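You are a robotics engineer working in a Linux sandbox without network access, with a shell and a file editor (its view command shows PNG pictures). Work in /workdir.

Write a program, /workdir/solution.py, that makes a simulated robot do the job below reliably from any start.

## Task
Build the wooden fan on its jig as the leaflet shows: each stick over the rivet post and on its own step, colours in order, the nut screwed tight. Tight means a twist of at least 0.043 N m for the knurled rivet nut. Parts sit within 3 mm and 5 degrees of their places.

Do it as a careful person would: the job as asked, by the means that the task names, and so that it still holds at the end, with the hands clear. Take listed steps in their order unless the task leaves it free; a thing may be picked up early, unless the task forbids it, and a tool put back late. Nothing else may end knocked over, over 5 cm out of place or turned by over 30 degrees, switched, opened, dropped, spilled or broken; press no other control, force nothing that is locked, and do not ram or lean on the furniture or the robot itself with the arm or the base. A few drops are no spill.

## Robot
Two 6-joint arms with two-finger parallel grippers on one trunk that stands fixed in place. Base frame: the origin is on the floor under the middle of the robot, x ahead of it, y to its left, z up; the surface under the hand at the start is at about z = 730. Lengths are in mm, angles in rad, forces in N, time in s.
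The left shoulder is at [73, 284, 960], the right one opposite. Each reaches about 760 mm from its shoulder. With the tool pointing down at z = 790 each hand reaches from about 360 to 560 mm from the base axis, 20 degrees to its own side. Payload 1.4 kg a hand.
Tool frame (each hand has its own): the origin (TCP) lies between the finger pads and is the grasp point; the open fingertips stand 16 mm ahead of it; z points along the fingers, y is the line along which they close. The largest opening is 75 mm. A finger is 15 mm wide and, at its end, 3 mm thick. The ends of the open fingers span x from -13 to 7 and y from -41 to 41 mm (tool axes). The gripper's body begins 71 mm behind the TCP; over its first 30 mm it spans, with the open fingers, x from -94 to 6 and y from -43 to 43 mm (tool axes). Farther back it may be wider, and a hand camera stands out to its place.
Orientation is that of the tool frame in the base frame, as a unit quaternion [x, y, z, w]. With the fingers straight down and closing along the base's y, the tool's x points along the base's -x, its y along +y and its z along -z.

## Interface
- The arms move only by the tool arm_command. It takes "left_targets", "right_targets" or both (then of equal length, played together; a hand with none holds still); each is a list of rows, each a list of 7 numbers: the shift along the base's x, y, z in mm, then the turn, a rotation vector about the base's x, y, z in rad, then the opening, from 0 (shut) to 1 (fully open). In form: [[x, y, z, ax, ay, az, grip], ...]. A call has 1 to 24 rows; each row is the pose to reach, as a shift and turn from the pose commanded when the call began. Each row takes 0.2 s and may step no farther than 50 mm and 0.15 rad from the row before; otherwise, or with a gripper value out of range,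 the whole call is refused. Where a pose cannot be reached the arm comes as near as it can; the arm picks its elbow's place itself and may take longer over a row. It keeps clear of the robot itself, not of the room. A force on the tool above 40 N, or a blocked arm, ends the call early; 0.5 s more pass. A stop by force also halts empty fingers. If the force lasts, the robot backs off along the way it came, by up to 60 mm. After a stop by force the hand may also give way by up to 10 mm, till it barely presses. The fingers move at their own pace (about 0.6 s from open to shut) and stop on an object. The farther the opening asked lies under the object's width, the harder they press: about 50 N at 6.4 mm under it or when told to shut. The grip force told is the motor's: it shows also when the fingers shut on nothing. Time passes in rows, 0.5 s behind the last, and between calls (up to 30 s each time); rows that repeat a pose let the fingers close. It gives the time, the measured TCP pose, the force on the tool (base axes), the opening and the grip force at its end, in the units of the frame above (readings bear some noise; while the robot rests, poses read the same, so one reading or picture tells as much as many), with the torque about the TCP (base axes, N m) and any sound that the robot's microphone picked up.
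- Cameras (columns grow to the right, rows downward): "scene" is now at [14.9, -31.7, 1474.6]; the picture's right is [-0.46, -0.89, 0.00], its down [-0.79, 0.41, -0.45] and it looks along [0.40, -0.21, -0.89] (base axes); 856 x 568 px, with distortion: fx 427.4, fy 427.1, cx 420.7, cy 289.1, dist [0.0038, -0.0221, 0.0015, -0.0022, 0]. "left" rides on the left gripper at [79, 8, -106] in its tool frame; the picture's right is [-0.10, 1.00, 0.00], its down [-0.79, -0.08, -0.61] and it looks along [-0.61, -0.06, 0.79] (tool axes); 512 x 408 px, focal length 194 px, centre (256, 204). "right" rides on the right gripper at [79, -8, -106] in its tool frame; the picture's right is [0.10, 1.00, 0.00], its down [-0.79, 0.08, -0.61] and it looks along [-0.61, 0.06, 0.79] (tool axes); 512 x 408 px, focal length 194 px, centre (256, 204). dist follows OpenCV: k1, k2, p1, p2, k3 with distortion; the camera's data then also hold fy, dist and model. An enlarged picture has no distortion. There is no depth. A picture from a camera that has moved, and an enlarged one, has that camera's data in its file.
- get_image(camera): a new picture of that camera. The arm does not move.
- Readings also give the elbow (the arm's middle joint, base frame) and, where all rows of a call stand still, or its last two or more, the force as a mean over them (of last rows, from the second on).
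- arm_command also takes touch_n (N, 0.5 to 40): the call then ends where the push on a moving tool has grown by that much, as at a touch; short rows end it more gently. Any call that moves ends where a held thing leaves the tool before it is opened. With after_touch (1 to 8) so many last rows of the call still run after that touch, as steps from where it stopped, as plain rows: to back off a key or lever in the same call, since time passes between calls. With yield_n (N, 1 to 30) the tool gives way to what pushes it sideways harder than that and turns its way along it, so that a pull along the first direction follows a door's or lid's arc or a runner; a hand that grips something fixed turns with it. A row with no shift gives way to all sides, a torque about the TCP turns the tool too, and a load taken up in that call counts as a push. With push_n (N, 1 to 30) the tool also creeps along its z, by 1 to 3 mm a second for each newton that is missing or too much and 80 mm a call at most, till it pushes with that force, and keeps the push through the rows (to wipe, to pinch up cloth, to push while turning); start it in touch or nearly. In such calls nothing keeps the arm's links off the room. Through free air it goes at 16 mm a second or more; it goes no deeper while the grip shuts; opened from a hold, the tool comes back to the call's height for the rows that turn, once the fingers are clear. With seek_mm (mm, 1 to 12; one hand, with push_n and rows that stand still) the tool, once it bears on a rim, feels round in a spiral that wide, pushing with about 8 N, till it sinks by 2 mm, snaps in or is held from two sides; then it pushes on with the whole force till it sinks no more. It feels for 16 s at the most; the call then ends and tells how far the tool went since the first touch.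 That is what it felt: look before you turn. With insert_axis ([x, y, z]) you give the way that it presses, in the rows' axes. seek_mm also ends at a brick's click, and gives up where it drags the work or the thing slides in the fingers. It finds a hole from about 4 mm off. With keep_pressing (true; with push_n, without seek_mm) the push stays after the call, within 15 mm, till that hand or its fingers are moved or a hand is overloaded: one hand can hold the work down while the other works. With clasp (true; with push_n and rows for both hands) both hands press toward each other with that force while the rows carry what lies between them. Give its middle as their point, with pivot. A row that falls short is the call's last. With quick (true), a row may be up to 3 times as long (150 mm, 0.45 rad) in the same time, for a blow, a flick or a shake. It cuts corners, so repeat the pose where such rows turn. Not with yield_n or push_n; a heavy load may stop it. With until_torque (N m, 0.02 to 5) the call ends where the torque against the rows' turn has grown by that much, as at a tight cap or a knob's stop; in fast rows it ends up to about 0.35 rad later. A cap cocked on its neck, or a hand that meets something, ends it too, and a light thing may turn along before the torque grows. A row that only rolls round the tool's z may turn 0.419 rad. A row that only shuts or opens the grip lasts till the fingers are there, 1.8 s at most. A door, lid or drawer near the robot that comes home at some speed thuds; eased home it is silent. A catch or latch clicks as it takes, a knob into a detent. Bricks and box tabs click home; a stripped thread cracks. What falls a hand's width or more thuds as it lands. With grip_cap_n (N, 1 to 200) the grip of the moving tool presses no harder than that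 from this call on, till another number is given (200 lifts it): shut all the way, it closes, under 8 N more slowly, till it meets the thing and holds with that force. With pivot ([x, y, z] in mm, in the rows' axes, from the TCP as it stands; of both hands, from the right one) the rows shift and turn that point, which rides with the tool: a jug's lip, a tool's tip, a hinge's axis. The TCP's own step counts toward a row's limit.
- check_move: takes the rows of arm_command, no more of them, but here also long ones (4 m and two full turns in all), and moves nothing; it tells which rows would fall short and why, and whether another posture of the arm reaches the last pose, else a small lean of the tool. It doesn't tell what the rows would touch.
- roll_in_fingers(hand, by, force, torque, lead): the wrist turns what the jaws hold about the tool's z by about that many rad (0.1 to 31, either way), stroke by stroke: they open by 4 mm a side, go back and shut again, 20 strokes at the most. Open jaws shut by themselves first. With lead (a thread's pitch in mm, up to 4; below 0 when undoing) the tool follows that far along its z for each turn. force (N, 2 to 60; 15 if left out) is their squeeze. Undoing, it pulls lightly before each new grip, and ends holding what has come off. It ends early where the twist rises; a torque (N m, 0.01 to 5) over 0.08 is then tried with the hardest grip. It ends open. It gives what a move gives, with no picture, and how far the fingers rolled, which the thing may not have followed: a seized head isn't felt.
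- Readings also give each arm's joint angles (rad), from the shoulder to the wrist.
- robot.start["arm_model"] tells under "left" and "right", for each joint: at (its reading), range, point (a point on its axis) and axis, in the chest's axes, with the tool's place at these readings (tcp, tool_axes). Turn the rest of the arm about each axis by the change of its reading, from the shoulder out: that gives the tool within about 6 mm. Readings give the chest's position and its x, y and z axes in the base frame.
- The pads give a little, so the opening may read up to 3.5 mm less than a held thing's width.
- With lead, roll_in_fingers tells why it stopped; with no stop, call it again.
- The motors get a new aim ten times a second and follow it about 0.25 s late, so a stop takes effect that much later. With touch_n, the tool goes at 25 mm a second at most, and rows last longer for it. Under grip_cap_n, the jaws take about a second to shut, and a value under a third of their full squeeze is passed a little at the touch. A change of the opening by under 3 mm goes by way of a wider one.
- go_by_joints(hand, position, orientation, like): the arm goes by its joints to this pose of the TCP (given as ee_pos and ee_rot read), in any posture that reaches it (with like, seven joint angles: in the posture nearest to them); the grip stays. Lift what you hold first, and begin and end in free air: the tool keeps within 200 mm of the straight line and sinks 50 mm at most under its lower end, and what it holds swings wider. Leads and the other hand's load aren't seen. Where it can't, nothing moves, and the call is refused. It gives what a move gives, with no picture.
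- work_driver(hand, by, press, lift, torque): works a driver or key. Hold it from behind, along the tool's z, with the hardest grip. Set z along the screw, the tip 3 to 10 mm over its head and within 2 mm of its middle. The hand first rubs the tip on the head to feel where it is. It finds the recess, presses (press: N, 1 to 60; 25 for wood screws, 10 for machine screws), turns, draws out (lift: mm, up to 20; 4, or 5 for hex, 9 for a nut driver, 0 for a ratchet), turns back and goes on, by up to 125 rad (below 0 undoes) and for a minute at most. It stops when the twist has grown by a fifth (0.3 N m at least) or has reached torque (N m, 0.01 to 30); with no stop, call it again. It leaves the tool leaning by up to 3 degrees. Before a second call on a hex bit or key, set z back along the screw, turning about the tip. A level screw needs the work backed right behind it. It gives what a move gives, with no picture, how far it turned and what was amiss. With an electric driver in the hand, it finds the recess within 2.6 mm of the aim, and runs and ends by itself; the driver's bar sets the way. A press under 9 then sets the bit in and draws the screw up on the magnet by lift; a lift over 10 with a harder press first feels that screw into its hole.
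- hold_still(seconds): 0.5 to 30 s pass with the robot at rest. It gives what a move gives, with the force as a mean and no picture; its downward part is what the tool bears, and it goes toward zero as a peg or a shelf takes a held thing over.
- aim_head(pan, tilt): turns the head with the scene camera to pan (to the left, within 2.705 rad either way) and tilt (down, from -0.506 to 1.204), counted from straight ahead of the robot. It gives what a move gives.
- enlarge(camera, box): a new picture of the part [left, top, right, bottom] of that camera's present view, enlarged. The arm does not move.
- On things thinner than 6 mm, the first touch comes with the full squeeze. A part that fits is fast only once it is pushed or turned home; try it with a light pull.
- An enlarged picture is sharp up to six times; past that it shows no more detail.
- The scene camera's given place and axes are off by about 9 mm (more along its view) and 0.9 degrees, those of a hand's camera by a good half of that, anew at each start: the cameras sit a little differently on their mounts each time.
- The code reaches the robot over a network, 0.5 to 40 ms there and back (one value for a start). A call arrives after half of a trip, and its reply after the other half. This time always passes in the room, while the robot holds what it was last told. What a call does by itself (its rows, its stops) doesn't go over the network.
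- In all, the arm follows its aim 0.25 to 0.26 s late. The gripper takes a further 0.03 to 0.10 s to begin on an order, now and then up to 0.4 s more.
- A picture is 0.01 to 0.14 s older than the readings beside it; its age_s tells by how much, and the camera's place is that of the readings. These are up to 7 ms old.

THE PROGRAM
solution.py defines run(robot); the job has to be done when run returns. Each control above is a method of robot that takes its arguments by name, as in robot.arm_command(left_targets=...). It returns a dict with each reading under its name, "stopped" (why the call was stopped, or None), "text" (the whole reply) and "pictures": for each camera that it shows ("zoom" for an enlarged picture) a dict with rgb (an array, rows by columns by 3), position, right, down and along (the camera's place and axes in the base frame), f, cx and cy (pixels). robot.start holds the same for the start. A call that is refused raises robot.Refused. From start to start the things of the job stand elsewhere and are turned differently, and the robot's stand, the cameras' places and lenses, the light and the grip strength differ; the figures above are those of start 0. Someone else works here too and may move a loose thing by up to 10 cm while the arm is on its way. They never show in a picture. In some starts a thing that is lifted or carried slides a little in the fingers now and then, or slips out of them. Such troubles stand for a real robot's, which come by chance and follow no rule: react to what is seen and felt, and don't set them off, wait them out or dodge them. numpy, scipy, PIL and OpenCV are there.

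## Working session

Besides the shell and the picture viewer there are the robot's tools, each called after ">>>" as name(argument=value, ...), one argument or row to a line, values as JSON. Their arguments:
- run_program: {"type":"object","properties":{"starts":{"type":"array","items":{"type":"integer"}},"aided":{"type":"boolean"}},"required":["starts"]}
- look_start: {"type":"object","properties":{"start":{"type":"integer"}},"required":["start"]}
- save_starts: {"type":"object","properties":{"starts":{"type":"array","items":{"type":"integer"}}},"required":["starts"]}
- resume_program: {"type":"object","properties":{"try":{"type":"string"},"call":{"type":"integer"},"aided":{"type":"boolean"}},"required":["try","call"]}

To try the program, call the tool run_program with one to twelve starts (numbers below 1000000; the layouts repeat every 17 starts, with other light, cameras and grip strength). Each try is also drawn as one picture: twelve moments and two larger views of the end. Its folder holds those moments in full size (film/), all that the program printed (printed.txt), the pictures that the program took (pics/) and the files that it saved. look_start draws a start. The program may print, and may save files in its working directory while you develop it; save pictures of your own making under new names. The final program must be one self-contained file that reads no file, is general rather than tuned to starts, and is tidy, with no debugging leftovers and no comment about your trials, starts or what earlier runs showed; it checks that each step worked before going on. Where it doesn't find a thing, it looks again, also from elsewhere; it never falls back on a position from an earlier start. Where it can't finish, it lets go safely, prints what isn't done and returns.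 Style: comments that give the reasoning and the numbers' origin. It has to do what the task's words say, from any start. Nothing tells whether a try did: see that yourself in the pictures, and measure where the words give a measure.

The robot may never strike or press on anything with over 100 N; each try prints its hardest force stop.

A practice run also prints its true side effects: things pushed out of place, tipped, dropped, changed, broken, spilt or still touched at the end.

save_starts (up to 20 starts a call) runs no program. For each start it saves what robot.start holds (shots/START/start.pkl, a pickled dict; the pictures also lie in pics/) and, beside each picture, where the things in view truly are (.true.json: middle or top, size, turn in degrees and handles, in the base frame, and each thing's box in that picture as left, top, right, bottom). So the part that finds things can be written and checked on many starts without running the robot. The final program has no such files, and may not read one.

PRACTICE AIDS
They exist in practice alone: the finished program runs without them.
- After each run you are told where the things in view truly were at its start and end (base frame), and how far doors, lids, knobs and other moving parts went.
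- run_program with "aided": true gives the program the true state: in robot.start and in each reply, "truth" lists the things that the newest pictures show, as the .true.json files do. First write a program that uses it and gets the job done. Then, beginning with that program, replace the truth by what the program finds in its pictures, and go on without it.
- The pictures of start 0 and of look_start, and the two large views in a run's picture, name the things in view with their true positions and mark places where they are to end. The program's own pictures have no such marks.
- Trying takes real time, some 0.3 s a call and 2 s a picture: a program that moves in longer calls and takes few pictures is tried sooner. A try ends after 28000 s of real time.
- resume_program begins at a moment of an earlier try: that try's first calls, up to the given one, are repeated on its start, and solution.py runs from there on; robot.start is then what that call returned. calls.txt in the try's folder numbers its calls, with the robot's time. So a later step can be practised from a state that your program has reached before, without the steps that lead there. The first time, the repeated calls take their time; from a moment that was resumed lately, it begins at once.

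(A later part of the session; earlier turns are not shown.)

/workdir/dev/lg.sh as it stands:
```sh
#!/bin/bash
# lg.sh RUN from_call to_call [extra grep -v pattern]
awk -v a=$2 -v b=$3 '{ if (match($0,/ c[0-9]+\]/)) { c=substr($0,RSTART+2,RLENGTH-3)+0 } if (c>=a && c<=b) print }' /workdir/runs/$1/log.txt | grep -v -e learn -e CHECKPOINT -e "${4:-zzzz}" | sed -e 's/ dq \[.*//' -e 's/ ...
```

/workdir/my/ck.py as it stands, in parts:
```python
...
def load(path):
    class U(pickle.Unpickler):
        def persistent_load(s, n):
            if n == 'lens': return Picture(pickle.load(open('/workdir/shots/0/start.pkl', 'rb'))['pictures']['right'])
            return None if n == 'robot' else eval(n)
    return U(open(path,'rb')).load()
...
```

```bash
cd /workdir; dev/lg.sh 027_start126 515 850 "settle miss" | grep -e swing -e TROUBLE -e OFFSET -e tighten -e start_nut -e PLAN -e fingers | cut -c1-125 | head -120
```

```text
[c518] fingers 26.0 -> 26.5 0.1
[c521] OFFSET nut None 56.9
[c521] TROUBLE the nut is not where it was
[c522] fingers 34.5 -> 34.3 0.0
[c565] PLAN 1 26.7 nut [480.47 -7.33 761.93] right [ 0. 0. 120.] [ 0. 0. 56.9] -150 True
[c574] fingers 0 -> 17.7 49.8
[c575] start_nut right 
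[c590] fingers 26.0 -> 25.5 0.0
[c593] OFFSET nut [-0.13 1.03 -0.51 -0.1 -0.06 0.08] 56.9
[c593] tighten right nut 
[c598] OFFSET nut [-0.89 -0.55 -0.73 0.35 -0.23 0.37] 56.9
[c599] swing 398 480 twist -0.03 w 28.6 F [2.4, 1.7, -0.9] miss [-0.61 -1.82 -5.4 -0.6 0.58 -0.49]
[c600] fingers 0 -> 17.0 14.8
[c602] swing 480 315 twist 0.04 w 17.0 F [2.6, 1.1, -0.9] miss [ 0.44 -0.42 -4.42 -0.48 -0.21 0.25]
[c603] fingers 29.0 -> 28.9 0.0
[c604] swing 315 398 twist -0.04 w 28.9 F [-1.1, -0.7, 0.6] miss [-0.15 0.4 5.07 0.17 -0.33 -0.32]
[c606] OFFSET nut [-0.86 -0.75 -0.99 0.29 -0.26 -0.35] 56.53478272947387
[c607] swing 398 480 twist -0.01 w 28.9 F [2.0, 1.9, -0.6] miss [ 0.41 -0.73 -3.2 -0.49 0.43 -0.31]
[c608] fingers 0 -> 18.0 14.4
[c610] swing 480 315 twist 0.03 w 17.7 F [4.5, 3.5, 0.2] miss [ 0.93 -0.15 -3.31 -0.49 -0.42 0.11]
[c611] fingers 29.0 -> 28.9 0.1
[c612] swing 315 398 twist -0.02 w 28.9 F [-1.2, -1.2, 0.6] miss [-0.86 -0.64 4.52 0.19 -0.11 -0.25]
[c614] OFFSET nut [-0.72 -0.63 -1.24 0.18 -0.32 -0.3 ] 56.038197185582355
[c615] swing 398 480 twist -0.03 w 28.9 F [3.0, 1.4, -1.1] miss [-0.45 -1.1 -3.84 -0.51 0.5 -0.33]
[c616] fingers 0 -> 18.0 14.7
[c618] swing 480 315 twist 0.01 w 17.7 F [4.1, 3.0, 0.0] miss [ 0.78 -0.51 -3.41 -0.74 -0.25 0.33]
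[c619] fingers 29.0 -> 28.9 0.0
[c620] swing 315 398 twist -0.04 w 28.9 F [-2.5, -3.2, 0.4] miss [-0.21 -0.18 4.51 0.17 -0.05 -0.23]
[c622] OFFSET nut [-0.86 -0.51 -0.78 0.42 -0.22 -0.12] 55.4168911650576
[c623] swing 398 480 twist -0.02 w 28.9 F [2.7, 1.9, -0.7] miss [-1.13 -2.13 -4.97 -0.77 0.64 -0.39]
[c624] fingers 0 -> 17.0 14.5
[c626] swing 480 315 twist 0.07 w 17.0 F [3.0, 3.5, -0.8] miss [ 0.71 -0.43 -4.28 -0.58 -0.34 0.04]
[c627] fingers 29.0 -> 28.9 0.1
[c628] swing 315 398 twist -0.05 w 28.9 F [-1.3, -1.3, 1.0] miss [-0.59 0.2 4.44 0.2 -0.09 -0.1 ]
[c630] OFFSET nut [-0.87 -0.7 -0.9 0.38 -0.23 -0.13] 55.02668463646419
[c631] swing 398 480 twist -0.05 w 28.9 F [3.2, 2.9, -0.7] miss [-0.53 -1.4 -5.57 -0.35 0.52 -0.31]
[c632] fingers 0 -> 18.0 14.6
[c634] swing 480 315 twist 0.02 w 18.0 F [2.9, 1.1, -0.3] miss [ 0.81 0.09 -4.94 -0.63 -0.32 0.37]
[c635] fingers 29.0 -> 28.9 0.0
[c636] swing 315 398 twist 0.0 w 28.9 F [-2.9, -2.6, 0.4] miss [-0.97 -0.4 3.51 -0.15 -0.2 -0.22]
[c638] OFFSET nut [-0.66 -0.36 -1.18 0.45 -0.3 -0.09] 54.57569212547861
[c639] swing 398 480 twist -0.01 w 28.9 F [2.8, 2.8, -1.5] miss [ 0.37 -0.84 -3.75 -0.49 0.36 -0.24]
[c640] fingers 0 -> 17.7 15.0
[c642] swing 480 315 twist 0.04 w 17.7 F [3.1, 2.5, -0.7] miss [ 0.1 -0.16 -3.32 -0.41 -0.27 0.33]
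[c643] fingers 29.0 -> 28.6 0.1
[c644] swing 315 398 twist 0.0 w 28.6 F [-1.8, -2.8, 1.1] miss [-0.09 -0.22 4.79 0.24 -0.08 -0.28]
[c646] OFFSET nut [-0.6 -0.53 -0.92 0.3 -0.4 0.18] 53.98349792489438
[c647] swing 398 480 twist -0.05 w 28.6 F [2.7, 2.9, -0.8] miss [-0.52 -0.65 -4.01 -0.5 0.37 -0.16]
[c648] fingers 0 -> 17.3 14.4
[c650] swing 480 315 twist 0.07 w 17.0 F [4.0, 2.3, -0.9] miss [ 1.81 -1.46 -3.41 -0.97 -0.64 0.35]
[c651] fingers 29.0 -> 28.9 0.1
[c652] swing 315 398 twist -0.05 w 28.9 F [-1.5, -0.8, 0.6] miss [-0.58 0.36 4.59 0.28 -0.13 -0.1 ]
[c654] OFFSET nut [-0.78 -0.64 -0.9 0.42 -0.29 -0.16] 53.52353810851693
[c655] swing 398 480 twist -0.04 w 28.9 F [4.3, 3.0, -1.8] miss [ 0.1 -1.1 -4.81 -0.47 0.41 -0.56]
[c656] fingers 0 -> 18.0 14.8
[c658] swing 480 315 twist 0.05 w 18.0 F [4.0, 3.3, -0.7] miss [ 1.02 -0.12 -4.14 -0.56 -0.39 0.17]
[c659] fingers 29.0 -> 28.9 0.0
[c660] swing 315 398 twist -0.05 w 28.9 F [-3.4, -2.5, -0.3] miss [ 0.25 0.31 5.41 0.08 -0.35 -0.1 ]
[c662] OFFSET nut [-0.79 -0.37 -0.8 0.47 -0.3 -0.09] 53.07356460863148
[c663] swing 398 480 twist -0.01 w 28.9 F [3.3, 1.1, -1.3] miss [-0.56 -0.55 -4.67 -0.48 0.39 -0.17]
[c664] fingers 0 -> 17.7 14.5
[c666] swing 480 315 twist 0.03 w 17.0 F [1.2, 0.6, -1.4] miss [ 1.87 -1.94 -3.75 -1.03 -0.6 -0.02]
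[c667] fingers 29.0 -> 28.9 0.1
[c668] swing 315 398 twist -0.06 w 28.9 F [-0.4, -0.6, 1.3] miss [-1. 0.46 5.16 -0.02 -0.23 -0.13]
[c670] OFFSET nut [-0.69 -0.25 -0.99 0.34 -0.36 -0.32] 52.67525006866618
[c671] swing 398 480 twist -0.03 w 28.9 F [2.8, 1.6, -0.2] miss [-0.64 -1.24 -4.12 -0.57 0.54 -0.57]
[c672] fingers 0 -> 18.0 14.6
[c674] swing 480 315 twist 0.06 w 18.0 F [3.3, 2.4, -0.7] miss [ 0.78 -0.04 -3.49 -0.54 -0.2 0.6 ]
[c675] fingers 29.0 -> 28.9 0.1
[c676] swing 315 398 twist -0.05 w 28.9 F [-1.8, -2.0, 0.0] miss [-1.77 0.55 5.35 -0.25 -0.13 -0.24]
[c678] OFFSET nut [-0.61 -0.46 -1.04 0.22 -0.35 -0.28] 52.178371125091765
[c679] swing 398 480 twist -0.02 w 28.9 F [4.1, 2.4, -0.2] miss [-0.87 -0.84 -4.87 -0.63 0.41 -0.37]
[c680] fingers 0 -> 17.7 15.4
[c682] swing 480 315 twist 0.03 w 17.7 F [3.8, 3.3, -0.7] miss [ 0.74 -0.55 -4.45 -0.68 -0.32 0.13]
[c683] fingers 29.0 -> 28.6 0.1
[c684] swing 315 398 twist -0.02 w 28.6 F [-3.0, -2.9, 0.4] miss [-1.33 0.46 4.27 0.07 -0.03 -0.22]
[c686] OFFSET nut [-0.72 -0.67 -0.81 0.22 -0.35 -0.06] 51.65689410927345
[c687] swing 398 480 twist -0.05 w 28.6 F [3.0, 3.0, 0.2] miss [-0.38 0.3 -3.52 -0.38 0.55 -0.25]
[c688] fingers 0 -> 17.0 14.6
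[c690] swing 480 315 twist 0.06 w 17.0 F [3.9, 2.8, -0.1] miss [ 1.72 -1.1 -2.88 -0.58 -0.47 0.16]
[c691] fingers 29.0 -> 28.9 0.1
[c692] swing 315 398 twist -0.04 w 28.9 F [-2.3, -2.1, 0.9] miss [-0.73 0.99 5.23 -0.04 -0.33 -0.18]
[c694] OFFSET nut [-0.65 -0.56 -1.03 0.27 -0.32 -0.23] 51.25022125398131
[c695] swing 398 480 twist -0.04 w 28.9 F [2.4, 1.6, -1.5] miss [-0.65 -1.36 -4.29 -0.6 0.67 -0.41]
[c696] fingers 0 -> 18.0 14.5
[c698] swing 480 315 twist 0.03 w 18.0 F [3.5, 1.7, 0.3] miss [ 1.08 0.22 -3.18 -0.62 -0.43 0.49]
[c699] fingers 29.0 -> 28.9 0.1
[c700] swing 315 398 twist -0.04 w 28.9 F [-2.4, -3.1, 0.6] miss [-0.7 1.04 4.72 0.16 -0.25 -0.24]
[c702] OFFSET nut [-0.91 -0.77 -0.68 0.3 -0.21 -0.3 ] 50.73550158944467
[c703] swing 398 480 twist -0.04 w 28.9 F [3.4, 1.9, -0.1] miss [ 0.37 0.42 -2.52 -0.36 0.37 -0.31]
[c704] fingers 0 -> 17.7 14.6
[c706] swing 480 315 twist 0.1 w 17.7 F [2.7, 1.7, 0.0] miss [-0.41 -0.12 -1.99 -0.4 -0.17 0.77]
[c707] fingers 29.0 -> 28.6 0.1
[c708] swing 315 398 twist -0.04 w 28.6 F [-0.6, -1.1, -0.1] miss [ 0.71 1.13 5.31 0.26 -0.24 -0.21]
[c710] OFFSET nut [-0.88 -0.76 -0.14 0.3 -0.16 -0.11] 50.397985949515586
[c711] swing 398 480 twist -0.03 w 28.6 F [2.2, 2.1, -0.2] miss [-0.1 -0.61 -3.21 -0.61 0.63 -0.42]
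[c712] fingers 0 -> 17.0 14.5
[c714] swing 480 315 twist 0.08 w 17.7 F [2.7, 1.9, -0.7] miss [ 0.12 -0.34 -2.4 -0.66 -0.21 0.68]
[c715] fingers 29.0 -> 28.6 0.2
[c716] swing 315 398 twist -0.07 w 28.6 F [-0.9, -1.9, 1.0] miss [-0.07 0.6 4.98 0.21 -0.13 -0.28]
[c718] OFFSET nut [-0.75 -0.71 -0.31 0.39 -0.21 -0.1 ] 50.32893633627803
[c719] swing 398 480 twist -0.02 w 28.6 F [2.8, 1.1, -1.7] miss [-1.59 -1.07 -4. -0.82 0.63 -0.28]
[c720] fingers 0 -> 17.0 15.0
[c722] swing 480 315 twist 0.08 w 17.7 F [2.6, 2.1, -0.8] miss [-0.39 -0.27 -2.44 -0.46 -0.13 0.77]
[c723] fingers 29.0 -> 28.6 0.1
[c724] swing 315 398 twist -0.02 w 28.6 F [-1.3, -1.4, -0.4] miss [-0.37 0.26 4.3 0.13 0.02 -0.2 ]
[c726] OFFSET nut [-0.84 -0.56 0.02 0.32 -0.18 0.02] 50.175069748622434
[c727] swing 398 480 twist 0.02 w 28.6 F [1.5, 2.3, -0.8] miss [-0.86 -1.06 -4.29 -0.46 0.69 -0.51]
[c728] fingers 0 -> 17.0 14.6
[c730] swing 480 315 twist 0.12 w 17.7 F [3.5, 2.8, -1.5] miss [-0.04 -0.48 -2.18 -0.53 -0.11 0.95]
[c731] fingers 29.0 -> 28.6 0.1
[c732] swing 315 398 twist -0.01 w 28.6 F [-1.8, -1.3, 0.5] miss [ 0.38 0.66 5.32 0.22 -0.12 -0.42]
[c734] OFFSET nut [-0.89 -0.67 -0.02 0.39 -0.17 -0.22] 50.18689501004291
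[c735] swing 398 480 twist -0.05 w 28.6 F [3.6, 2.5, -0.6] miss [-0.17 -0.14 -3.66 -0.42 0.54 -0.54]
[c736] fingers 0 -> 17.0 14.6
[c738] swing 480 315 twist 0.09 w 17.7 F [3.1, 1.6, 0.3] miss [ 0.04 -0.28 -2.31 -0.77 -0.14 0.87]
[c739] fingers 29.0 -> 28.6 0.0
[c740] swing 315 398 twist -0.08 w 28.6 F [-0.5, -0.5, 0.5] miss [ 0.76 1.66 5.83 0.51 -0.27 -0.18]
[c742] OFFSET nut [-0.74 -0.65 -0.19 0.31 -0.21 -0.03] 50.1758322120958
[c743] swing 398 480 twist -0.04 w 28.6 F [2.4, 2.7, -1.0] miss [-1.48 -0.96 -4.46 -0.7 0.54 -0.28]
```

```bash
cd /workdir; dev/lg.sh 027_start126 743 850 "settle miss" | grep -e swing -e TROUBLE -e OFFSET -e tighten -e "fingers 0" | grep -v "w 28" | cut -c1-125 | head -60; echo; dev/lg.sh 027_start120 600 850 "settle miss" | grep -e swing -e TROUBLE -e OFFSET -e tighten -e "fingers 0" | cut -c1-125 | tail -32
```

```text
[c744] fingers 0 -> 17.0 15.1
[c746] swing 480 315 twist 0.12 w 17.7 F [3.9, 2.0, 0.1] miss [-0.58 0.12 -2.46 -0.57 0.13 0.76]
[c750] OFFSET nut [-0.82 -0.74 0.12 0.39 -0.19 -0.08] 50.08169465187842
[c752] fingers 0 -> 17.0 14.9
[c754] swing 480 315 twist 0.07 w 17.7 F [3.1, 1.9, 0.3] miss [-0.12 -0.21 -2.9 -0.62 -0.25 0.89]
[c758] OFFSET nut [-0.76 -0.58 -0.07 0.32 -0.18 -0.01] 50.1430726219682
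[c760] fingers 0 -> 17.0 15.5
[c761] TROUBLE the right arm fell short: stopped in row 19 (right hand): the held thing left the tool; the commanded pose is 
[c763] tighten right nut 
[c768] OFFSET nut [-0.56 -0.31 1.12 0.08 -0.08 -0.07] 50.10697549606727
[c770] fingers 0 -> 18.0 15.0
[c771] TROUBLE the right arm fell short: stopped in row 14 (right hand): the held thing left the tool; the commanded pose is 
[c773] tighten right nut 
[c778] OFFSET nut [-1.02 -0.05 -0.07 0.14 -0.09 -0.17] 50.666437586205795
[c780] fingers 0 -> 18.0 15.1
[c781] TROUBLE the right arm fell short: stopped in row 24 (right hand): the held thing left the tool; the commanded pose is 
[c783] tighten right nut 
[c788] OFFSET nut [-1.83 1.7 -4.72 -0.07 0.19 0.09] 50.63223060635006
[c790] fingers 0 -> 18.0 14.7
[c791] TROUBLE the right arm fell short: stopped in row 15 (right hand): the held thing left the tool; the commanded pose is 
[c793] tighten right nut 
[c798] OFFSET nut [-0.61 -0.06 2.09 0.29 -0.17 0.08] 48.27016624400763
[c800] fingers 0 -> 18.4 14.8
[c802] swing 465 300 twist 0.1 w 17.0 F [3.7, 2.1, -1.4] miss [ 0.21 -0.27 -3.28 0.44 -0.36 2.71]
[c806] OFFSET nut [-1.06 0. 1.55 0.28 -0.09 -0.01] 49.31381651664888
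[c808] fingers 0 -> 18.0 15.1
[c810] swing 465 300 twist 0.13 w 17.0 F [4.0, 2.1, -0.5] miss [ 0.26 0.83 -3.69 0.47 -0.15 2.66]
[c814] OFFSET nut [-0.82 -0.1 0.35 0.24 -0.24 0.07] 50.09090915644127
[c816] fingers 0 -> 18.0 14.8
[c817] TROUBLE the right arm fell short: stopped in row 15 (right hand): the held thing left the tool; the commanded pose is 
[c819] tighten right nut 
[c824] OFFSET nut [-0.58 -0.14 0.23 0.25 -0.13 0.17] 50.267098522038985
[c826] fingers 0 -> 18.4 15.0
[c828] swing 465 300 twist 0.13 w 16.7 F [4.4, 2.2, -1.2] miss [ 3.52 -5.8 -4.99 -0.14 -0.75 1.86]
[c832] OFFSET nut [-1.11 -0.32 0.44 0.22 -0.14 0.08] 50.38253574436218
[c834] fingers 0 -> 18.4 14.8
[c836] swing 465 300 twist 0.13 w 17.0 F [3.2, 2.7, -1.0] miss [ 0.3 0.02 -3.93 1.18 -0.07 2.27]
[c840] OFFSET nut [-1.1 -0.16 0.33 0.27 -0.1 -0.05] 50.60050842247354

[c688] swing 315 398 twist -0.06 w 28.8 F [-2.0, -1.7, -0.9] miss [-0.01 -0.25 0.31 0.22 -0.07 0.03]
[c690] OFFSET nut [-0.91 -0.82 -0.73 0.2 -0.12 -0.38] 53.19941046165282
[c691] swing 398 480 twist -0.03 w 28.8 F [2.1, 2.6, -1.0] miss [-1.01 -0.6 -1.68 -0.48 0.42 -0.15]
[c692] fingers 0 -> 17.6 15.1
[c694] swing 480 315 twist -0.01 w 16.8 F [2.3, 0.7, 0.1] miss [ 1.41 -0.96 -2.48 0.02 -0.19 -0.03]
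[c696] swing 315 398 twist -0.04 w 28.8 F [-2.8, -2.6, 0.1] miss [-0.03 0.03 0.4 0.08 -0.29 -0.22]
[c698] OFFSET nut [-0.79 -0.69 -0.97 0.3 -0.14 -0.79] 52.83468807516963
[c699] swing 398 480 twist -0.05 w 28.8 F [1.5, 2.0, -1.6] miss [-0.41 -1.67 -2.41 -0.48 0.47 -0.11]
[c700] fingers 0 -> 17.8 15.4
[c702] swing 480 315 twist 0.05 w 17.8 F [1.4, 1.0, -0.2] miss [ 1.14 -0.1 -3.04 0.2 -0.34 0.16]
[c704] swing 315 398 twist -0.04 w 28.8 F [-2.7, -1.8, 1.4] miss [ 0.63 -0.05 1.02 0.23 -0.32 -0.29]
[c706] OFFSET nut [-0.99 -0.9 -0.63 0.2 -0.03 -0.7 ] 52.35086833781345
[c707] swing 398 480 twist -0.04 w 28.8 F [1.8, 2.8, -1.3] miss [-0.52 -2.16 -2.59 -0.58 0.52 -0.22]
[c708] fingers 0 -> 17.8 15.6
[c710] swing 480 315 twist 0.02 w 17.6 F [2.3, 1.2, 0.4] miss [ 0.99 -0.33 -2.57 0.22 0.03 0.07]
[c712] swing 315 398 twist -0.03 w 28.8 F [-2.8, -2.2, 1.0] miss [-0.19 -0.48 0.29 0.32 0.08 -0.23]
[c714] OFFSET nut [-0.88 -0.75 -0.85 0.19 -0.07 -0.25] 52.035957396673375
[c715] swing 398 480 twist 0.0 w 28.8 F [2.7, 1.6, -1.4] miss [-0.99 -2.34 -2.27 -0.35 0.55 -0.24]
[c716] fingers 0 -> 16.8 16.1
[c718] swing 480 315 twist 0.04 w 16.8 F [2.4, 1.2, -0.5] miss [ 1.63 -0.36 -2.9 0.07 -0.15 0.3 ]
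[c720] swing 315 398 twist 0.01 w 28.8 F [-2.2, -1.7, 1.2] miss [ 0.23 -0.1 0.55 0.16 -0.22 -0.26]
[c722] OFFSET nut [-0.91 -0.7 -0.91 0.28 -0.13 -0.65] 51.61301756366639
[c723] swing 398 480 twist -0.05 w 28.8 F [1.9, 1.6, -1.1] miss [-0.06 -1.88 -2.54 -0.58 0.43 -0.3 ]
[c724] fingers 0 -> 17.8 16.5
[c726] swing 480 315 twist 0.21 w 17.6 F [2.6, 0.6, -0.5] miss [ 0.7 -0.32 -2.31 0.15 -0.17 1.22]
[c728] swing 315 398 twist -0.02 w 28.6 F [-2.3, -1.8, 0.0] miss [ 0.2 -0.86 0.08 0.25 -0.16 0.05]
[c730] OFFSET nut [-0.9 -1. -0.58 0.23 -0.06 -0.51] 51.15991689677399
[c731] swing 398 480 twist -0.04 w 28.6 F [2.3, 1.0, -2.1] miss [-1.2 -1.79 -2.74 -0.35 0.49 -0.23]
[c732] fingers 0 -> 17.6 14.7
[c734] swing 480 315 twist 0.22 w 17.6 F [2.5, 0.7, 0.0] miss [ 0.63 -0.24 -2.2 0.11 -0.1 1.34]
[c736] swing 315 398 twist -0.03 w 28.6 F [-1.6, -2.7, 1.5] miss [ 0.15 -0.38 0.34 0.26 -0.2 -0.35]
[c738] OFFSET nut [-0.95 -0.81 -0.37 0.25 -0.1 -0.57] 50.86955484053952
```

```bash
cd /workdir; dev/lg.sh 027_start126 490 592 "settle miss" | grep -v "STICK q=[01].[0-9]* n=[0-9]* r=4" | grep -v "r=14"| cut -c1-150 | head -80
```

```text
[c490] fit325 JIG q=0.99 n=145 r=5 [-0.03 -0.22 -0.15 -0.03 0.03 0.01]
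[c490] MISS [ 0.63 0.19 0.38 0.04 -0.06 -0.12]
[c491] sink miss(read) [ 0.41 0.94 0.61 0.03 -0.06 0.03] F [0.4, 0.2, 1.6]
[c492] fit326 JIG q=0.99 n=145 r=6 [-0.12 0.5 0.29 0.03 0.02 0.11]
[c493] fit327 WASHER q=0.87 n=112 r=3 [-0.13 0.01 0.1 -0.66 -0.2 -0.05]
[c493] in hand [ 0.86 -0.05 10.64 0.01 -0.51 0.39] 15.0
[c493] MISS [ 0.34 0.54 -9.57 -0.64 -0.27 -0.13]
[c494] sink miss(read) [-0.21 1.16 -0.23 -0.25 -0.13 -0.03] F [0.1, -0.8, 1.3]
[c494] let_go right jig
[c495] fingers 24.0 -> 24.1 0.0
[c497] fit328 JIG q=0.98 n=160 r=7 [ 0.71 -1.03 1.31 -0.07 -0.08 -0.15]
[c498] fit329 WASHER q=0.93 n=123 r=4 [ 0.22 -0.15 0.02 -0.03 -0.02 0.1 ]
[c498] OFFSET washer [ 0.22 -0.15 0.02 -0.03 -0.02 0.1 ] 36.9
[c498] PLAN 1 1.1 nut [ 358.14 -270.94 759.45] right [0. 0. 0.] [ 0. 0. 56.9] -30 True
[c498] pick right nut 
[c500] fit330 NUT q=0.88 n=182 r=19 [-0.71 -2.04 -5.58 -0.27 0.04 -3.32]
[c502] fit331 NUT q=0.87 n=182 r=7 [-0.89 2.85 -1.05 -0.09 0.25 1.85]
[c504] fit332 NUT q=0.86 n=182 r=5 [ 0.08 0.01 -0.22 -0.1 0.03 0.36]
[c505] fingers 0 -> 17.3 49.8
[c506] start_nut right 
[c506] arrive right 
[c508] fit333 JIG q=0.99 n=153 r=17 [-0.76 0.68 0.39 0.18 0.28 -0.12]
[c509] fit334 NUT q=0.83 n=161 r=3 [-0.3 -0.02 0.25 -0.2 0.98 0.24]
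[c509] in hand [-0.1 -0.16 5.65 0.98 0.8 -0.62] 17.3
[c510] fit335 other q=0.97 n=37 r=2 [ 0.39 -0.27 0.01 0. 0. 0. ]
[c510] post [ 0.39 -0.27 -0. ]
[c512] fit336 JIG q=0.98 n=151 r=7 [-0.44 1.37 0.08 0.26 -0.05 0.23]
[c512] MISS [ 0.4 -0.5 0.05 -0.2 -0.05 -0.09]
[c513] fit337 NUT q=0.89 n=160 r=3 [ 0.23 0.05 -0.17 0.12 -0.35 0.31]
[c513] in hand [-0.27 -0.01 5.82 0.7 0.56 -0.93] 17.3
[c515] fit338 JIG q=0.99 n=149 r=5 [-0.25 0.32 -0.02 0.03 0.02 0.04]
[c515] MISS [ 0.32 -0.73 0.24 -0.25 -0.02 0.06]
[c516] sink miss(read) [0.61 0.59 4.52 0.11 0. 0.05] F [1.3, -1.4, 3.3]
[c517] let_go right jig
[c518] fingers 26.0 -> 26.5 0.1
[c520] fit339 JIG q=1.00 n=162 r=8 [ 0.66 -1.06 1.17 -0.02 -0. -0.22]
[c521] fit340 NUT q=0.46 n=364 r=4 [-0.73 0.04 -7.24 0.06 0. 0.18]
[c521] OFFSET nut None 56.9
[c521] TROUBLE the nut is not where it was
[c521] withdraw
[c522] fingers 34.5 -> 34.3 0.0
[c523] look_round 
[c537] SEARCHED right [378.48 -19.21 915.23] missing ['nut'] []
[c551] SEARCHED right [299.88 -98.64 899.49] missing ['nut'] []
[c565] SEARCHED right [ 310.9 -126.77 976.64] missing [] [('nut', [480.0, -7.0, 762.0])]
[c565] PLAN 1 26.7 nut [480.47 -7.33 761.93] right [ 0. 0. 120.] [ 0. 0. 56.9] -150 True
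[c565] pick right nut 
[c567] fit372 NUT q=0.86 n=182 r=20 [-6.34 -2.73 14.09 0.08 0.6 3.18]
[c569] fit373 NUT q=0.88 n=182 r=7 [-1.52 -0.33 -0.18 -0.08 0.07 2.68]
[c571] fit374 NUT q=0.87 n=182 r=6 [ 0.17 0.09 0.39 0.01 -0.14 0.72]
[c573] fit375 NUT q=0.87 n=182 r=5 [-0.21 -0.18 0.1 0.02 -0.05 0.39]
[c574] fingers 0 -> 17.7 49.8
[c575] start_nut right 
[c575] arrive right 
[c578] fit376 JIG q=0.99 n=155 r=16 [ 0.57 1. 1.37 0.37 -0. -0.44]
[c579] fit377 NUT q=0.81 n=170 r=3 [ 1.68 -1.06 -0.62 1.05 0.41 0.3 ]
[c579] in hand [ -2.11 -0.08 7.05 0.59 0.98 119.04] 17.7
[c580] fit378 other q=1.00 n=38 r=2 [-1.22 -1. 0. 0.01 -0.02 -0. ]
[c580] post [-1.23 -0.99 -0. ]
[c582] fit379 JIG q=0.93 n=172 r=7 [-2.71 1.84 -1.29 0.06 0.24 0.51]
[c582] MISS [ 2.24 -1.34 1.4 -0.09 -0.05 -0.47]
[c584] fit380 JIG q=0.99 n=152 r=5 [-0.19 0.58 0.2 0.06 -0.04 -0.03]
[c584] MISS [ 0.26 -0.64 -0.31 -0.01 0.07 -0.11]
[c585] fit381 NUT q=0.86 n=167 r=3 [-0.03 -0.03 -0. 0.3 -0.11 0.18]
[c585] in hand [ -2.09 -0.12 7.05 0.45 1.34 118.86] 17.7
[c587] fit382 JIG q=0.99 n=149 r=5 [-0.3 -0.17 0.03 -0.08 0.09 0.09]
[c587] MISS [-0.07 -0.33 -0.53 0.13 -0.19 -0.24]
[c588] sink miss(read) [ 0.6 0.74 1.18 0.21 -0.33 -0.24] F [-1.8, -1.4, 2.7]
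[c589] let_go right jig
[c590] fingers 26.0 -> 25.5 0.0
[c592] fit383 JIG q=1.00 n=158 r=8 [ 1. -1.28 1.24 0.04 -0.11 -0.31]
```

```bash
cd /workdir; grep "settle miss" runs/027_start125/log.txt | awk 'NR%9==0' | sed -e 's/  */ /g' | cut -c1-170 | head -40; cat > my/k1.py <<'E'
import pickle,glob,numpy as np
np.set_printoptions(precision=1,suppress=True,linewidth=200)
for d in sorted(glob.glob('/workdir/runs/027_*')):
    P=pickle.load(open(d+'/pecks.pkl','rb'))
    for side in('left','right'):
        Q=[p for p in P if p[0]==side]
        if len(Q)<8: continue
        tr=np.array([(p[2]-p[1])*p[4] for p in Q])*1e3; er=np.array([p[1]-p[3] for p in Q])*1e3
        print(d[-3:],side,len(Q),'trail',np.median(tr,0),'mad err',np.median(np.abs(er),0),'p90',np.percentile(np.abs(er),90,axis=0))
E
python3 my/k1.py | sed 's/  */ /g'
```

```text
[ 101.3 c107] settle miss(read) [ 0.27 -1.37 1.59 -0.33 -0.11 -0.15] dq [-0.7 -1.41 -2.47 -0.74 -3.75 -1.76] [ 1 1 1 -1 1 1]
[ 192.9 c154] settle miss(read) [-0.68 -0.17 -0.03 -0.24 0.01 -0.06] dq [ 1.98 1.03 -1.28 3.77 -2.8 -2.89] [ 1 1 1 -1 1 1]
[ 245.6 c190] settle miss(read) [-0.12 0.53 0.05 0.04 0.05 0.21] dq [ 0.47 -0.08 -0.41 0.09 1.27 3.21] [ 1 1 1 -1 1 1]
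[ 345.1 c254] settle miss(read) [ 1.66 -2.88 -0.15 0.11 -0.03 -1.87] dq [ -7.36 1.97 -3.18 0.66 1.32 -25.25] [ 1 1 1 -1 1 1]
[ 419.9 c292] settle miss(read) [ 0.27 -0.77 0.78 0.02 -0.05 -1.17] dq [ -1.68 0.26 -3.75 2.66 -0.31 -18.8 ] [ 1 1 1 -1 1 1]
[ 463.6 c319] settle miss(read) [ 0.56 -0.88 0.6 0.21 -0.16 -0.97] dq [ -2.61 -3.55 3.82 -5.15 0.72 -14.34] [ 1 1 1 -1 1 1]
[ 504.0 c343] settle miss(read) [ 0.08 -0.29 0.6 -0.13 -0.2 -0.95] dq [ 0.87 0.24 -2.34 0.57 -4.29 -17.49] [ 1 1 1 -1 1 1]
[ 544.6 c367] settle miss(read) [ 0.31 -0.86 0.72 0.14 0.08 -0.92] dq [ -2.9 -1.09 -1.49 1.44 2.61 -13.21] [ 1 1 1 -1 1 1]
[ 587.8 c394] settle miss(read) [-0.13 -0.73 0.45 -0.08 -0.07 -0.82] dq [ -0.3 -1.08 0.34 0.1 -2.09 -13.94] [ 1 1 1 -1 1 1]
[ 628.4 c418] settle miss(read) [-0.1 -0.83 0.71 0.32 -0.02 -0.8 ] dq [ -2.65 -6.24 7.96 -6.77 3.71 -11.57] [ 1 1 1 -1 1 1]
[ 676.5 c451] settle miss(read) [-0.28 -0.88 0.88 -0. 0.08 -0.84] dq [ -1.37 -2.32 0.45 1.62 0.77 -13.35] [ 1 1 1 -1 1 1]
[ 719.8 c478] settle miss(read) [-0.62 -0.79 0.07 0.15 -0.21 -0.85] dq [ -0.28 -7.55 13.64 -12.25 -0.44 -14.7 ] [ 1 1 1 -1 1 1]
[ 763.1 c505] settle miss(read) [-0.7 -0.47 0.18 -0.08 0.04 -0.65] dq [ 0.43 -1.5 2.06 -0.53 -0.64 -11.94] [ 1 1 1 -1 1 1]
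[ 830.6 c544] settle miss(read) [ 1.66 -1.44 2.12 0.25 -0.27 -1.29] dq [ -4.23 -5.6 3.08 -2.29 4.28 -18.28] [ 1 1 1 -1 1 1]
[ 883.8 c573] settle miss(read) [-0.15 -0.29 0.92 0.28 -0.06 -0.82] dq [ -1.6 -4.54 4.02 -3.52 2.81 -12.79] [ 1 1 1 -1 1 1]
[ 967.3 c628] settle miss(read) [-1.05 -2.14 -4.36 -0.18 0.96 -0.56] dq [ -3.24 21.74 -26.72 23.02 -1.63 -6.54] [ 1 1 1 -1 1 1]
[1021.1 c657] settle miss(read) [-1.88 -2.78 -1.84 0.09 -1.05 -0.8 ] dq [ 1.09 -29.7 63.24 -53.61 -10.97 -15.07] [ 1 1 1 -1 1 1]
[1061.5 c681] settle miss(read) [-0.88 -2.34 -2.01 0.28 -0.73 -0.94] dq [ -1.68 -21.91 49.66 -45.77 -4.88 -15.28] [ 1 1 1 -1 1 1]
[1105.2 c708] settle miss(read) [-0.8 -2.98 -1.62 0.21 -0.85 -1.08] dq [ -2.1 -24.26 52.6 -49.14 -7.48 -17.5 ] [ 1 1 1 -1 1 1]
[1145.7 c732] settle miss(read) [-2.79 -3.57 -1.86 0.13 -0.34 -1.12] dq [ -2.16 -23.93 52.89 -41.91 -3.57 -18.5 ] [ 1 1 1 -1 1 1]
[1186.2 c756] settle miss(read) [-1.12 -2.52 -2.07 0.26 -0.65 -1.25] dq [ -1.9 -22.16 50.79 -48.55 -5.08 -21.26] [ 1 1 1 -1 1 1]
[1226.8 c780] settle miss(read) [-2.1 -2.08 -1.55 0.27 -0.56 -0.96] dq [ -0.48 -23.13 50.55 -46. -3.61 -17.96] [ 1 1 1 -1 1 1]
[1274.4 c813] settle miss(read) [-1.86 -1.62 -1.1 0.28 -0.33 -1.05] dq [ -0.71 -19.61 42.4 -39.16 -1.65 -19.91] [ 1 1 1 -1 1 1]
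[1314.1 c837] settle miss(read) [-1.57 -2.16 -1.56 0.25 -0.39 -1.1 ] dq [ -1.65 -19.49 44.06 -41.45 -2.64 -19.68] [ 1 1 1 -1 1 1]
[1353.8 c861] settle miss(read) [-2.3 -1.3 -1.75 0.19 -0.32 -0.81] dq [ 0.8 -17.21 40.45 -37.31 -2.55 -16.68] [ 1 1 1 -1 1 1]
[1393.6 c885] settle miss(read) [-2.25 -1.35 -1.77 0.1 -0.31 -0.88] dq [ 1.08 -16.64 39.19 -36.39 -4. -18.16] [ 1 1 1 -1 1 1]
[1436.0 c912] settle miss(read) [-1.94 -0.71 -0.64 0.41 -0.21 -1.17] dq [ 0.07 -18.58 39.22 -38.53 0.56 -23.61] [ 1 1 1 -1 1 1]
[1494.8 c943] settle miss(read) [-0.8 -4.46 -2.16 -0.88 -0.16 -1.55] dq [ -4.44 1.35 9.59 -5.53 -17.87 -20.43] [ 1 1 1 -1 1 1]
[1540.5 c971] settle miss(read) [-2.38 -1.08 -2.02 0.29 -0.42 -0.95] dq [ 1.4 -19.42 45.18 -41.84 -2.85 -19.19] [ 1 1 1 -1 1 1]
[1581.4 c995] settle miss(read) [-1.63 1.39 -0.96 1.17 0.25 -0.93] dq [ -1.48 -10.57 35.26 -50.75 16.65 -28.32] [ 1 1 1 -1 1 1]
[1627.1 c1025] settle miss(read) [-1.42 -0.04 -4.64 0.42 0.67 -0.99] dq [ -1.64 -0.2 29.05 -48.75 8.34 -32.75] [ 1 1 1 -1 1 1]
[1712.8 c1092] settle miss(read) [-2.58 -0.98 -1.85 0.37 -0.77 -0.82] dq [ 3.05 -25.16 54.95 -46.31 -4.98 -17.42] [ 1 1 1 -1 1 1]
[1757.0 c1119] settle miss(read) [-2.48 -0.67 -1.33 0.24 0.25 -0.97] dq [ -0.35 -12.79 31.8 -30.91 3.39 -22.09] [ 1 1 1 -1 1 1]
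[1808.7 c1155] settle miss(read) [-0.5 0.86 0.63 0.62 0.43 -1.06] dq [ -1.36 -9.71 22.71 -34.8 10.28 -30.9 ] [ 1 1 1 -1 1 1]
119 left 24 trail [ 2.8 32.4 10.5 24.1 8.8 7.8] mad err [1.2 4.1 5.3 3.3 1.4 2.3] p90 [ 4.1 18.8 9.9 32.8 3.6 6.7]
119 right 10 trail [ 6.3 16.9 11.5 8.8 8.4 8.2] mad err [1.2 1.5 1.5 2. 2. 1.5] p90 [2.6 4. 2.9 3.3 2.8 2.7]
120 left 38 trail [ 4.5 22.3 8. 7. 9.3 10. ] mad err [1.2 1.8 2.5 2.4 2.3 1.8] p90 [3.1 5.6 6.6 7.3 3.9 4.5]
120 right 40 trail [ 4.1 19.7 7.9 6.5 9.7 8.5] mad err [1.7 2.1 1.6 1.8 1.4 1.8] p90 [2.6 5.3 5.1 5.1 3.8 3.9]
121 left 59 trail [ 3.8 24.4 9. 8.6 11.9 11.6] mad err [1.3 2.7 4. 3.4 1.7 1.6] p90 [3.2 7. 9.7 8.1 4. 3.6]
121 right 31 trail [ 6.2 18.7 11.8 12.3 8.9 9.7] mad err [0.6 1.6 3. 2.3 1.1 2. ] p90 [ 2. 6.6 12.7 8.3 3.5 4.2]
122 left 69 trail [ 4.8 19.7 7.6 9.4 12.4 7.1] mad err [1.1 2.2 2. 2.6 1.5 1.4] p90 [2.9 7.8 5.8 7.3 4.5 3.8]
122 right 30 trail [ 4.8 22.4 8.7 11.6 10.9 7.3] mad err [1.6 2.4 2.4 2.6 1.9 1.7] p90 [3.1 6.6 6.5 8. 4.2 6. ]
123 left 28 trail [ 5.2 20.4 8. 10. 12.5 7.2] mad err [0.9 2.3 2.6 3.4 2.6 1.5] p90 [2. 6.8 9.5 9.2 5.1 4.5]
124 left 24 trail [ 5.1 20.3 10.6 10.3 10.1 8.7] mad err [1.5 2.7 3.7 4.2 1.9 1.6] p90 [2.8 5.8 7.3 7.3 4.3 4.1]
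125 left 14 trail [ 6. 24.1 9.5 9.5 10.4 6.1] mad err [0.9 2.3 3.2 2.5 1.8 1.6] p90 [ 1.9 9.5 14.8 11.2 3. 4.2]
125 right 296 trail [ 11.9 34.8 -32.8 -35.3 12. 38.1] mad err [ 1.4 9.8 30.6 32.6 2.9 16.6] p90 [ 3.1 24.2 53.3 50.1 9.2 24.1]
126 left 39 trail [ 3.2 25.3 5.9 8.1 9.6 8.8] mad err [1.4 2.2 2.9 2.5 1.5 1.4] p90 [3. 5.8 7.2 6.4 4.3 3.6]
126 right 57 trail [ 4.5 22.1 11. 9.6 10.9 10.8] mad err [0.8 1.6 3.6 3.3 1.4 2.5] p90 [2.2 5.9 7.9 8.1 4.1 4.3]
127 left 22 trail [ 3.6 17.4 6.4 6.8 13. 12.3] mad err [1.5 2.3 2.2 1.8 2.7 2.8] p90 [3.4 7. 7.4 6. 4. 5.8]
127 right 12 trail [ 4.3 21.6 10. 10.4 14.5 10.1] mad err [1.5 4.4 3. 3.8 2.9 1.6] p90 [3.3 6.4 6.1 6.9 6.2 4. ]
130 left 15 trail [ 3.1 20.5 9.3 12.6 9.8 11. ] mad err [2.4 2.9 3.7 4.1 1.4 2.6] p90 [4.6 6.4 7.2 7.1 4.6 5.2]
130 right 8 trail [ 4.2 14.4 11.3 14. 9.6 6.1] mad err [1.9 3.3 2.1 7.1 2.3 1.8] p90 [2.3 5.4 4.5 9.8 4.6 5.3]
```

```bash
cd /workdir; dev/lg.sh 027_start125 596 660 "zzz" | grep -v "STICK q=[01].[0-9]* n=[0-9]* r=4" | grep -v "r=14"| cut -c1-150 | head -48; grep -e "post \[" runs/027_start125/log.txt | sed 's/  */ /g' | cut -c1-50 | tr '\n' ' '; grep -e "post \[" runs/027_start12[016]/log.txt | sed 's/.*post//; s/ -*0\.* *\]/]/; s/  */ /g' | tr '\n' ' '
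```

```text
[c596] settle miss(read) [ 0.3 0.43 -0.41 0.04 0.44 -0.87]
[c597] fit368 STICK q=0.98 n=261 r=7 [-1.52 4.1 -1.08 -0.02 0.2 0.49]
[c598] settle miss(read) [ 0.89 -0.32 1.91 0.24 -0.19 -0.95]
[c599] fit369 STICK q=0.98 n=257 r=5 [ 0.05 0.34 0.02 0.05 -0.03 0.02]
[c600] settle miss(read) [ 1.31 -0.8 1.07 0.28 -0.24 -1.12]
[c601] fit370 STICK q=0.99 n=254 r=5 [-0.24 -0.21 -0.25 0.01 0.04 -0.05]
[c602] settle miss(read) [-0.03 -0.28 -0.26 0.19 0.14 -0.83]
[c603] fit371 STICK q=0.98 n=249 r=5 [ 0.09 0.05 0.15 -0.04 0.03 0.09]
[c604] fingers 0 -> 10.8 54.0
[c605] lay_down right 
[c606] CALL arm_command {} right joints allow a turn about the tool's z of: [0.698, -3.491] | heard: thud | stopped in row 11 (right hand): the held t
[c606] TROUBLE the right arm fell short: stopped in row 11 (right hand): the held thing left the tool; the commanded pose is now the measured one
[c606] withdraw
[c607] fingers 0 -> 0.0 41.8
[c608] fingers 8.0 -> 8.1 0.0
[c609] look_round 
[c623] SEARCHED right [ 400.54 -213.63 922.08] missing [] [('washer', [335.0, -347.0, 751.0]), ('nut', [534.0, -152.0, 747.0])]
[c623] PLAN 10 15.5 green [ 578.59 -188.52 750.12] right [ 4.99 -7.99 -0.35] [ 0. 0. 16.3] 19 True
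[c623] pick right green 
[c625] fit375 STICK q=0.99 n=283 r=16 [ 0.19 -2.63 -1.45 0.07 -0.03 -0.33]
[c626] settle miss(read) [-0.69 -1.8 -3.85 -0.06 1.1 -0.74]
[c627] fit376 STICK q=0.99 n=283 r=7 [-0.45 4.04 -0.05 -0.09 0.03 0.45]
[c628] settle miss(read) [-1.05 -2.14 -4.36 -0.18 0.96 -0.56]
[c629] fit377 STICK q=0.99 n=283 r=5 [ 0.08 0.12 -0.19 -0.03 0.04 0.05]
[c630] settle miss(read) [-0.35 -0.85 -3.9 0.17 0.92 -0.51]
[c631] fit378 STICK q=1.00 n=283 r=5 [-0.01 -0.06 0.14 0.03 0.06 0. ]
[c632] settle miss(read) [ 0.68 -1.37 -4.05 -0.01 0.86 -0.67]
[c633] fit379 STICK q=0.98 n=283 r=5 [ 0.25 0.22 0.02 0.04 0.01 -0.11]
[c634] fingers 0 -> 10.8 54.5
[c635] arrive right 
[c639] fit380 JIG q=0.92 n=251 r=17 [-2.44 6.57 1.99 0.78 0.2 0.31]
[c640] fit381 STICK q=0.93 n=202 r=3 [-0.37 0.36 0.18 0.37 0.76 -1.13]
[c640] in hand [35.12 0.29 2.84 3.49 7.51 0.28] 10.8
[c641] fit382 other q=0.91 n=22 r=2 [ 0.44 -1.95 -0.02 0.03 0.01 -0. ]
[c641] post [-1.91 -0.58 -0. ]
[c641] engage right 
[c642] settle miss(read) [-1.63 -2.44 -3.14 0.54 -1.23 -0.8 ]
[c643] fit383 JIG q=0.91 n=245 r=7 [-0.01 -0.24 -1.63 0.03 0.02 -0.29]
[c643] MISS [-2.12 -1.65 -1.36 0.62 -1.22 -0.49]
[c644] settle miss(read) [-1.29 -2.86 -1.26 0.38 -1.32 -0.64]
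[c645] fit384 JIG q=0.93 n=248 r=5 [ 0.05 -0.02 -0.07 -0.04 -0.04 0.02]
[c645] MISS [-1.52 -2.9 -1.23 0.43 -1.28 -0.66]
[c646] settle miss(read) [-1.39 -3.06 -1.35 0.1 -1.32 -0.58]
[c647] fit385 JIG q=0.91 n=248 r=5 [-0.05 -0.02 0.05 -0.06 -0.02 0.11]
[c647] MISS [-1.5 -3.14 -1.28 0.16 -1.3 -0.68]
[c648] settle miss(read) [-1.08 -3.27 -1.37 0.32 -1.27 -0.85]
[c649] fit386 JIG q=0.90 n=249 r=5 [-0.12 0.06 0.07 0.06 0.04 -0.02]
[c649] MISS [-1.33 -3.34 -1.45 0.26 -1.32 -0.83]
[ 22.3 c48] learn post [324.04 468.85 726.36] -0.6 [ 28.1 c62] PLAN 16 8.3 post [320.82 466.46 730. ] [ 33.9 c64] learn post [316.47 467.6 724.43] -1.1  [ 37.4 c66] learn post [314.91 467.63 726.87] -1.7 [ 41.0 c68] learn post [314.59 467.76 727.22] -1.9 [ 71.8 c90] post [-0.83 -0.68 -0. ] [ 71.8 c90] OFFSET post [-0.83 -0.68 -0. 0. 0. 0.  [ 93.6 c104] post [ 0.91 0.05 -0. ] [ 185.2 c151] post [-2.13 1.78 -0. ] [ 341.1 c253] post [-0.76 -0.31 -0. ] [ 404.5 c285] post [-2.05 1.26 -0. ] [ 643.6 c432] post [-2.05 -0.18 -0. ] [ 853.8 c557] post [-1.86 0.5 -0. ] [ 990.6 c641] post [-1.91 -0.58 -0. ] [1234.5 c790] post [-0.08 0.06 -0. ] [1514.1 c957] post [ 0. -0.4 -0. ] [1593.0 c1007] post [ 0.79 0.93 -0. ] [1697.2 c1085] post [-1.83 -1.24 -0. ] [1776.0 c1135] post [-1.9 1.02 -0. ] [1800.7 c1152] post [-2.78 0.89 -0. ]  [296.54 414.58 728.24] -5.7 off [ 0.47 1.19 -1.17 -0.69 -1.28 -1.24] left [ 1.31 -0.49 0.83 -0.26 0.19 0.25]  [294.14 413.7 730.05] left [0. 0.] [-0. -0. -8.] 0 True  [292.8 415.23 727.32] -6.9 off [ 0.72 0.71 -0.89 -0.15 -1.34 -1.19] left [ 0.67 0.13 0.63 -0.29 -0.13 0.12]  [291.54 416.01 727.63] -6.7 off [ 0.71 0.68 -0.88 -0.13 -1.36 -1.18] left [ 1.13 -0.51 0.62 -0.39 -0.21 0.09]  [291.46 415.67 727.46] -6.3 off [ 0.71 0.68 -0.89 -0.12 -1.39 -1.18] left [ 1.15 -0.39 0.8 -0.57 -0.24 -0.04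]  [ 0.25 -0.37]  [ 0.25 -0.37 -0. 0. 0. ] -8.0  [ 0.65 0.43]  [-0.24 -0.26]  [-0.04 0.51]  [-0.37 0.3 ]  [-0.14 1.24]  [-0.2 0.76]  [-0.22 0.82]  [ 1.44 1.21]  [-0.4 0.42]  [-0.15 0.69]  [ 0.19 1.02]  [-1.26 -2.25]  [-0.14 0.09]  [-0.09 -0.35]  [-0.01 -0.08]  [549.23 437.06 724.08] 69.8 off [-0.14 0.41 -0.35 2.26 0.87 1.16] left [ 0.64 0.5 -0.2 0.68 -0.53 -0.02]  [543.45 432.55 730.04] left [-10.47 -13.64 -74.48] [-0. -0. -8.] 90 True  [544.93 433.59 727.54] 70.1 off [-0.12 0.36 -0.34 2.44 0.71 1.21] left [-0.09 0.04 0.27 -0.23 -0.07 -0.01]  [544.77 434.9 727.89] 70.3 off [-0.16 0.39 -0.34 2.39 0.66 1.27] left [ 0.01 -0.92 -0.07 -0.48 -0.26 -0.03]  [545.04 435.12 727.83] 70.4 off [-0.16 0.39 -0.34 2.37 0.64 1.26] left [-0.04 -0.98 -0.11 -0.56 -0.33 -0.05]  [545.21 435.28 727.81] 70.4 off [-0.16 0.4 -0.34 2.35 0.64 1.26] left [-0.07 -1.03 -0.16 -0.52 -0.39 -0.08]  [ 0.67 -0.08]  [ 0.67 -0.08 -0. 0. 0. ] -8.0  [ 1.22 0.27]  [-0.72 0.67]  [-0.3 0.33]  [-0.51 0.74]  [-0.71 0.93]  [-0.89 -0.34]  [-0.55 0.93]  [ 1.7 0.89]  [-0.6 1.38]  [-0.66 0.31]  [305.78 137.02 723.8 ] 80.1 off [ 0.18 0.21 -0.29 1.01 -0.12 -0.1 ] left [ 0.17 0.18 -0.32 -0.45 -0.28 0.08]  [299. 131.13 729.98] left [ -0. -0. -135.] [-0. -0. -8.] 180 True  [298.8 128.01 728.98] 81.8 off [ 0.5 -0.17 0.35 2.05 -0. 1.64] left [ 0.42 0.9 -0.07 0.39 -0.47 0.02]  [299.26 128.41 728.9 ] 81.9 off [ 0.48 -0.18 0.36 1.99 -0.02 1.65] left [ 0.09 0.37 0.01 0.15 -0.47 0.04]  [ 0.64 -0.48]  [ 0.64 -0.48 -0. 0. 0. ] -8.0  [ 0.05 0.02]  [ 0.27 0.79]  [ 0.24 0.72]  [ 0.25 1.48]  [ 0.22 0.52]  [-0.19 0.61]  [-0.78 1.65]  [-0.04 0.25]  [ 0.18 0.5 ]  [ 0.3 0.85]  [ 0.87 1.36]  [ 0.41 0.34]  [-0.37 -0.55]  [-0.02 -0.26]  [ 0.39 -0.27]  [-1.23 -0.99] 
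```

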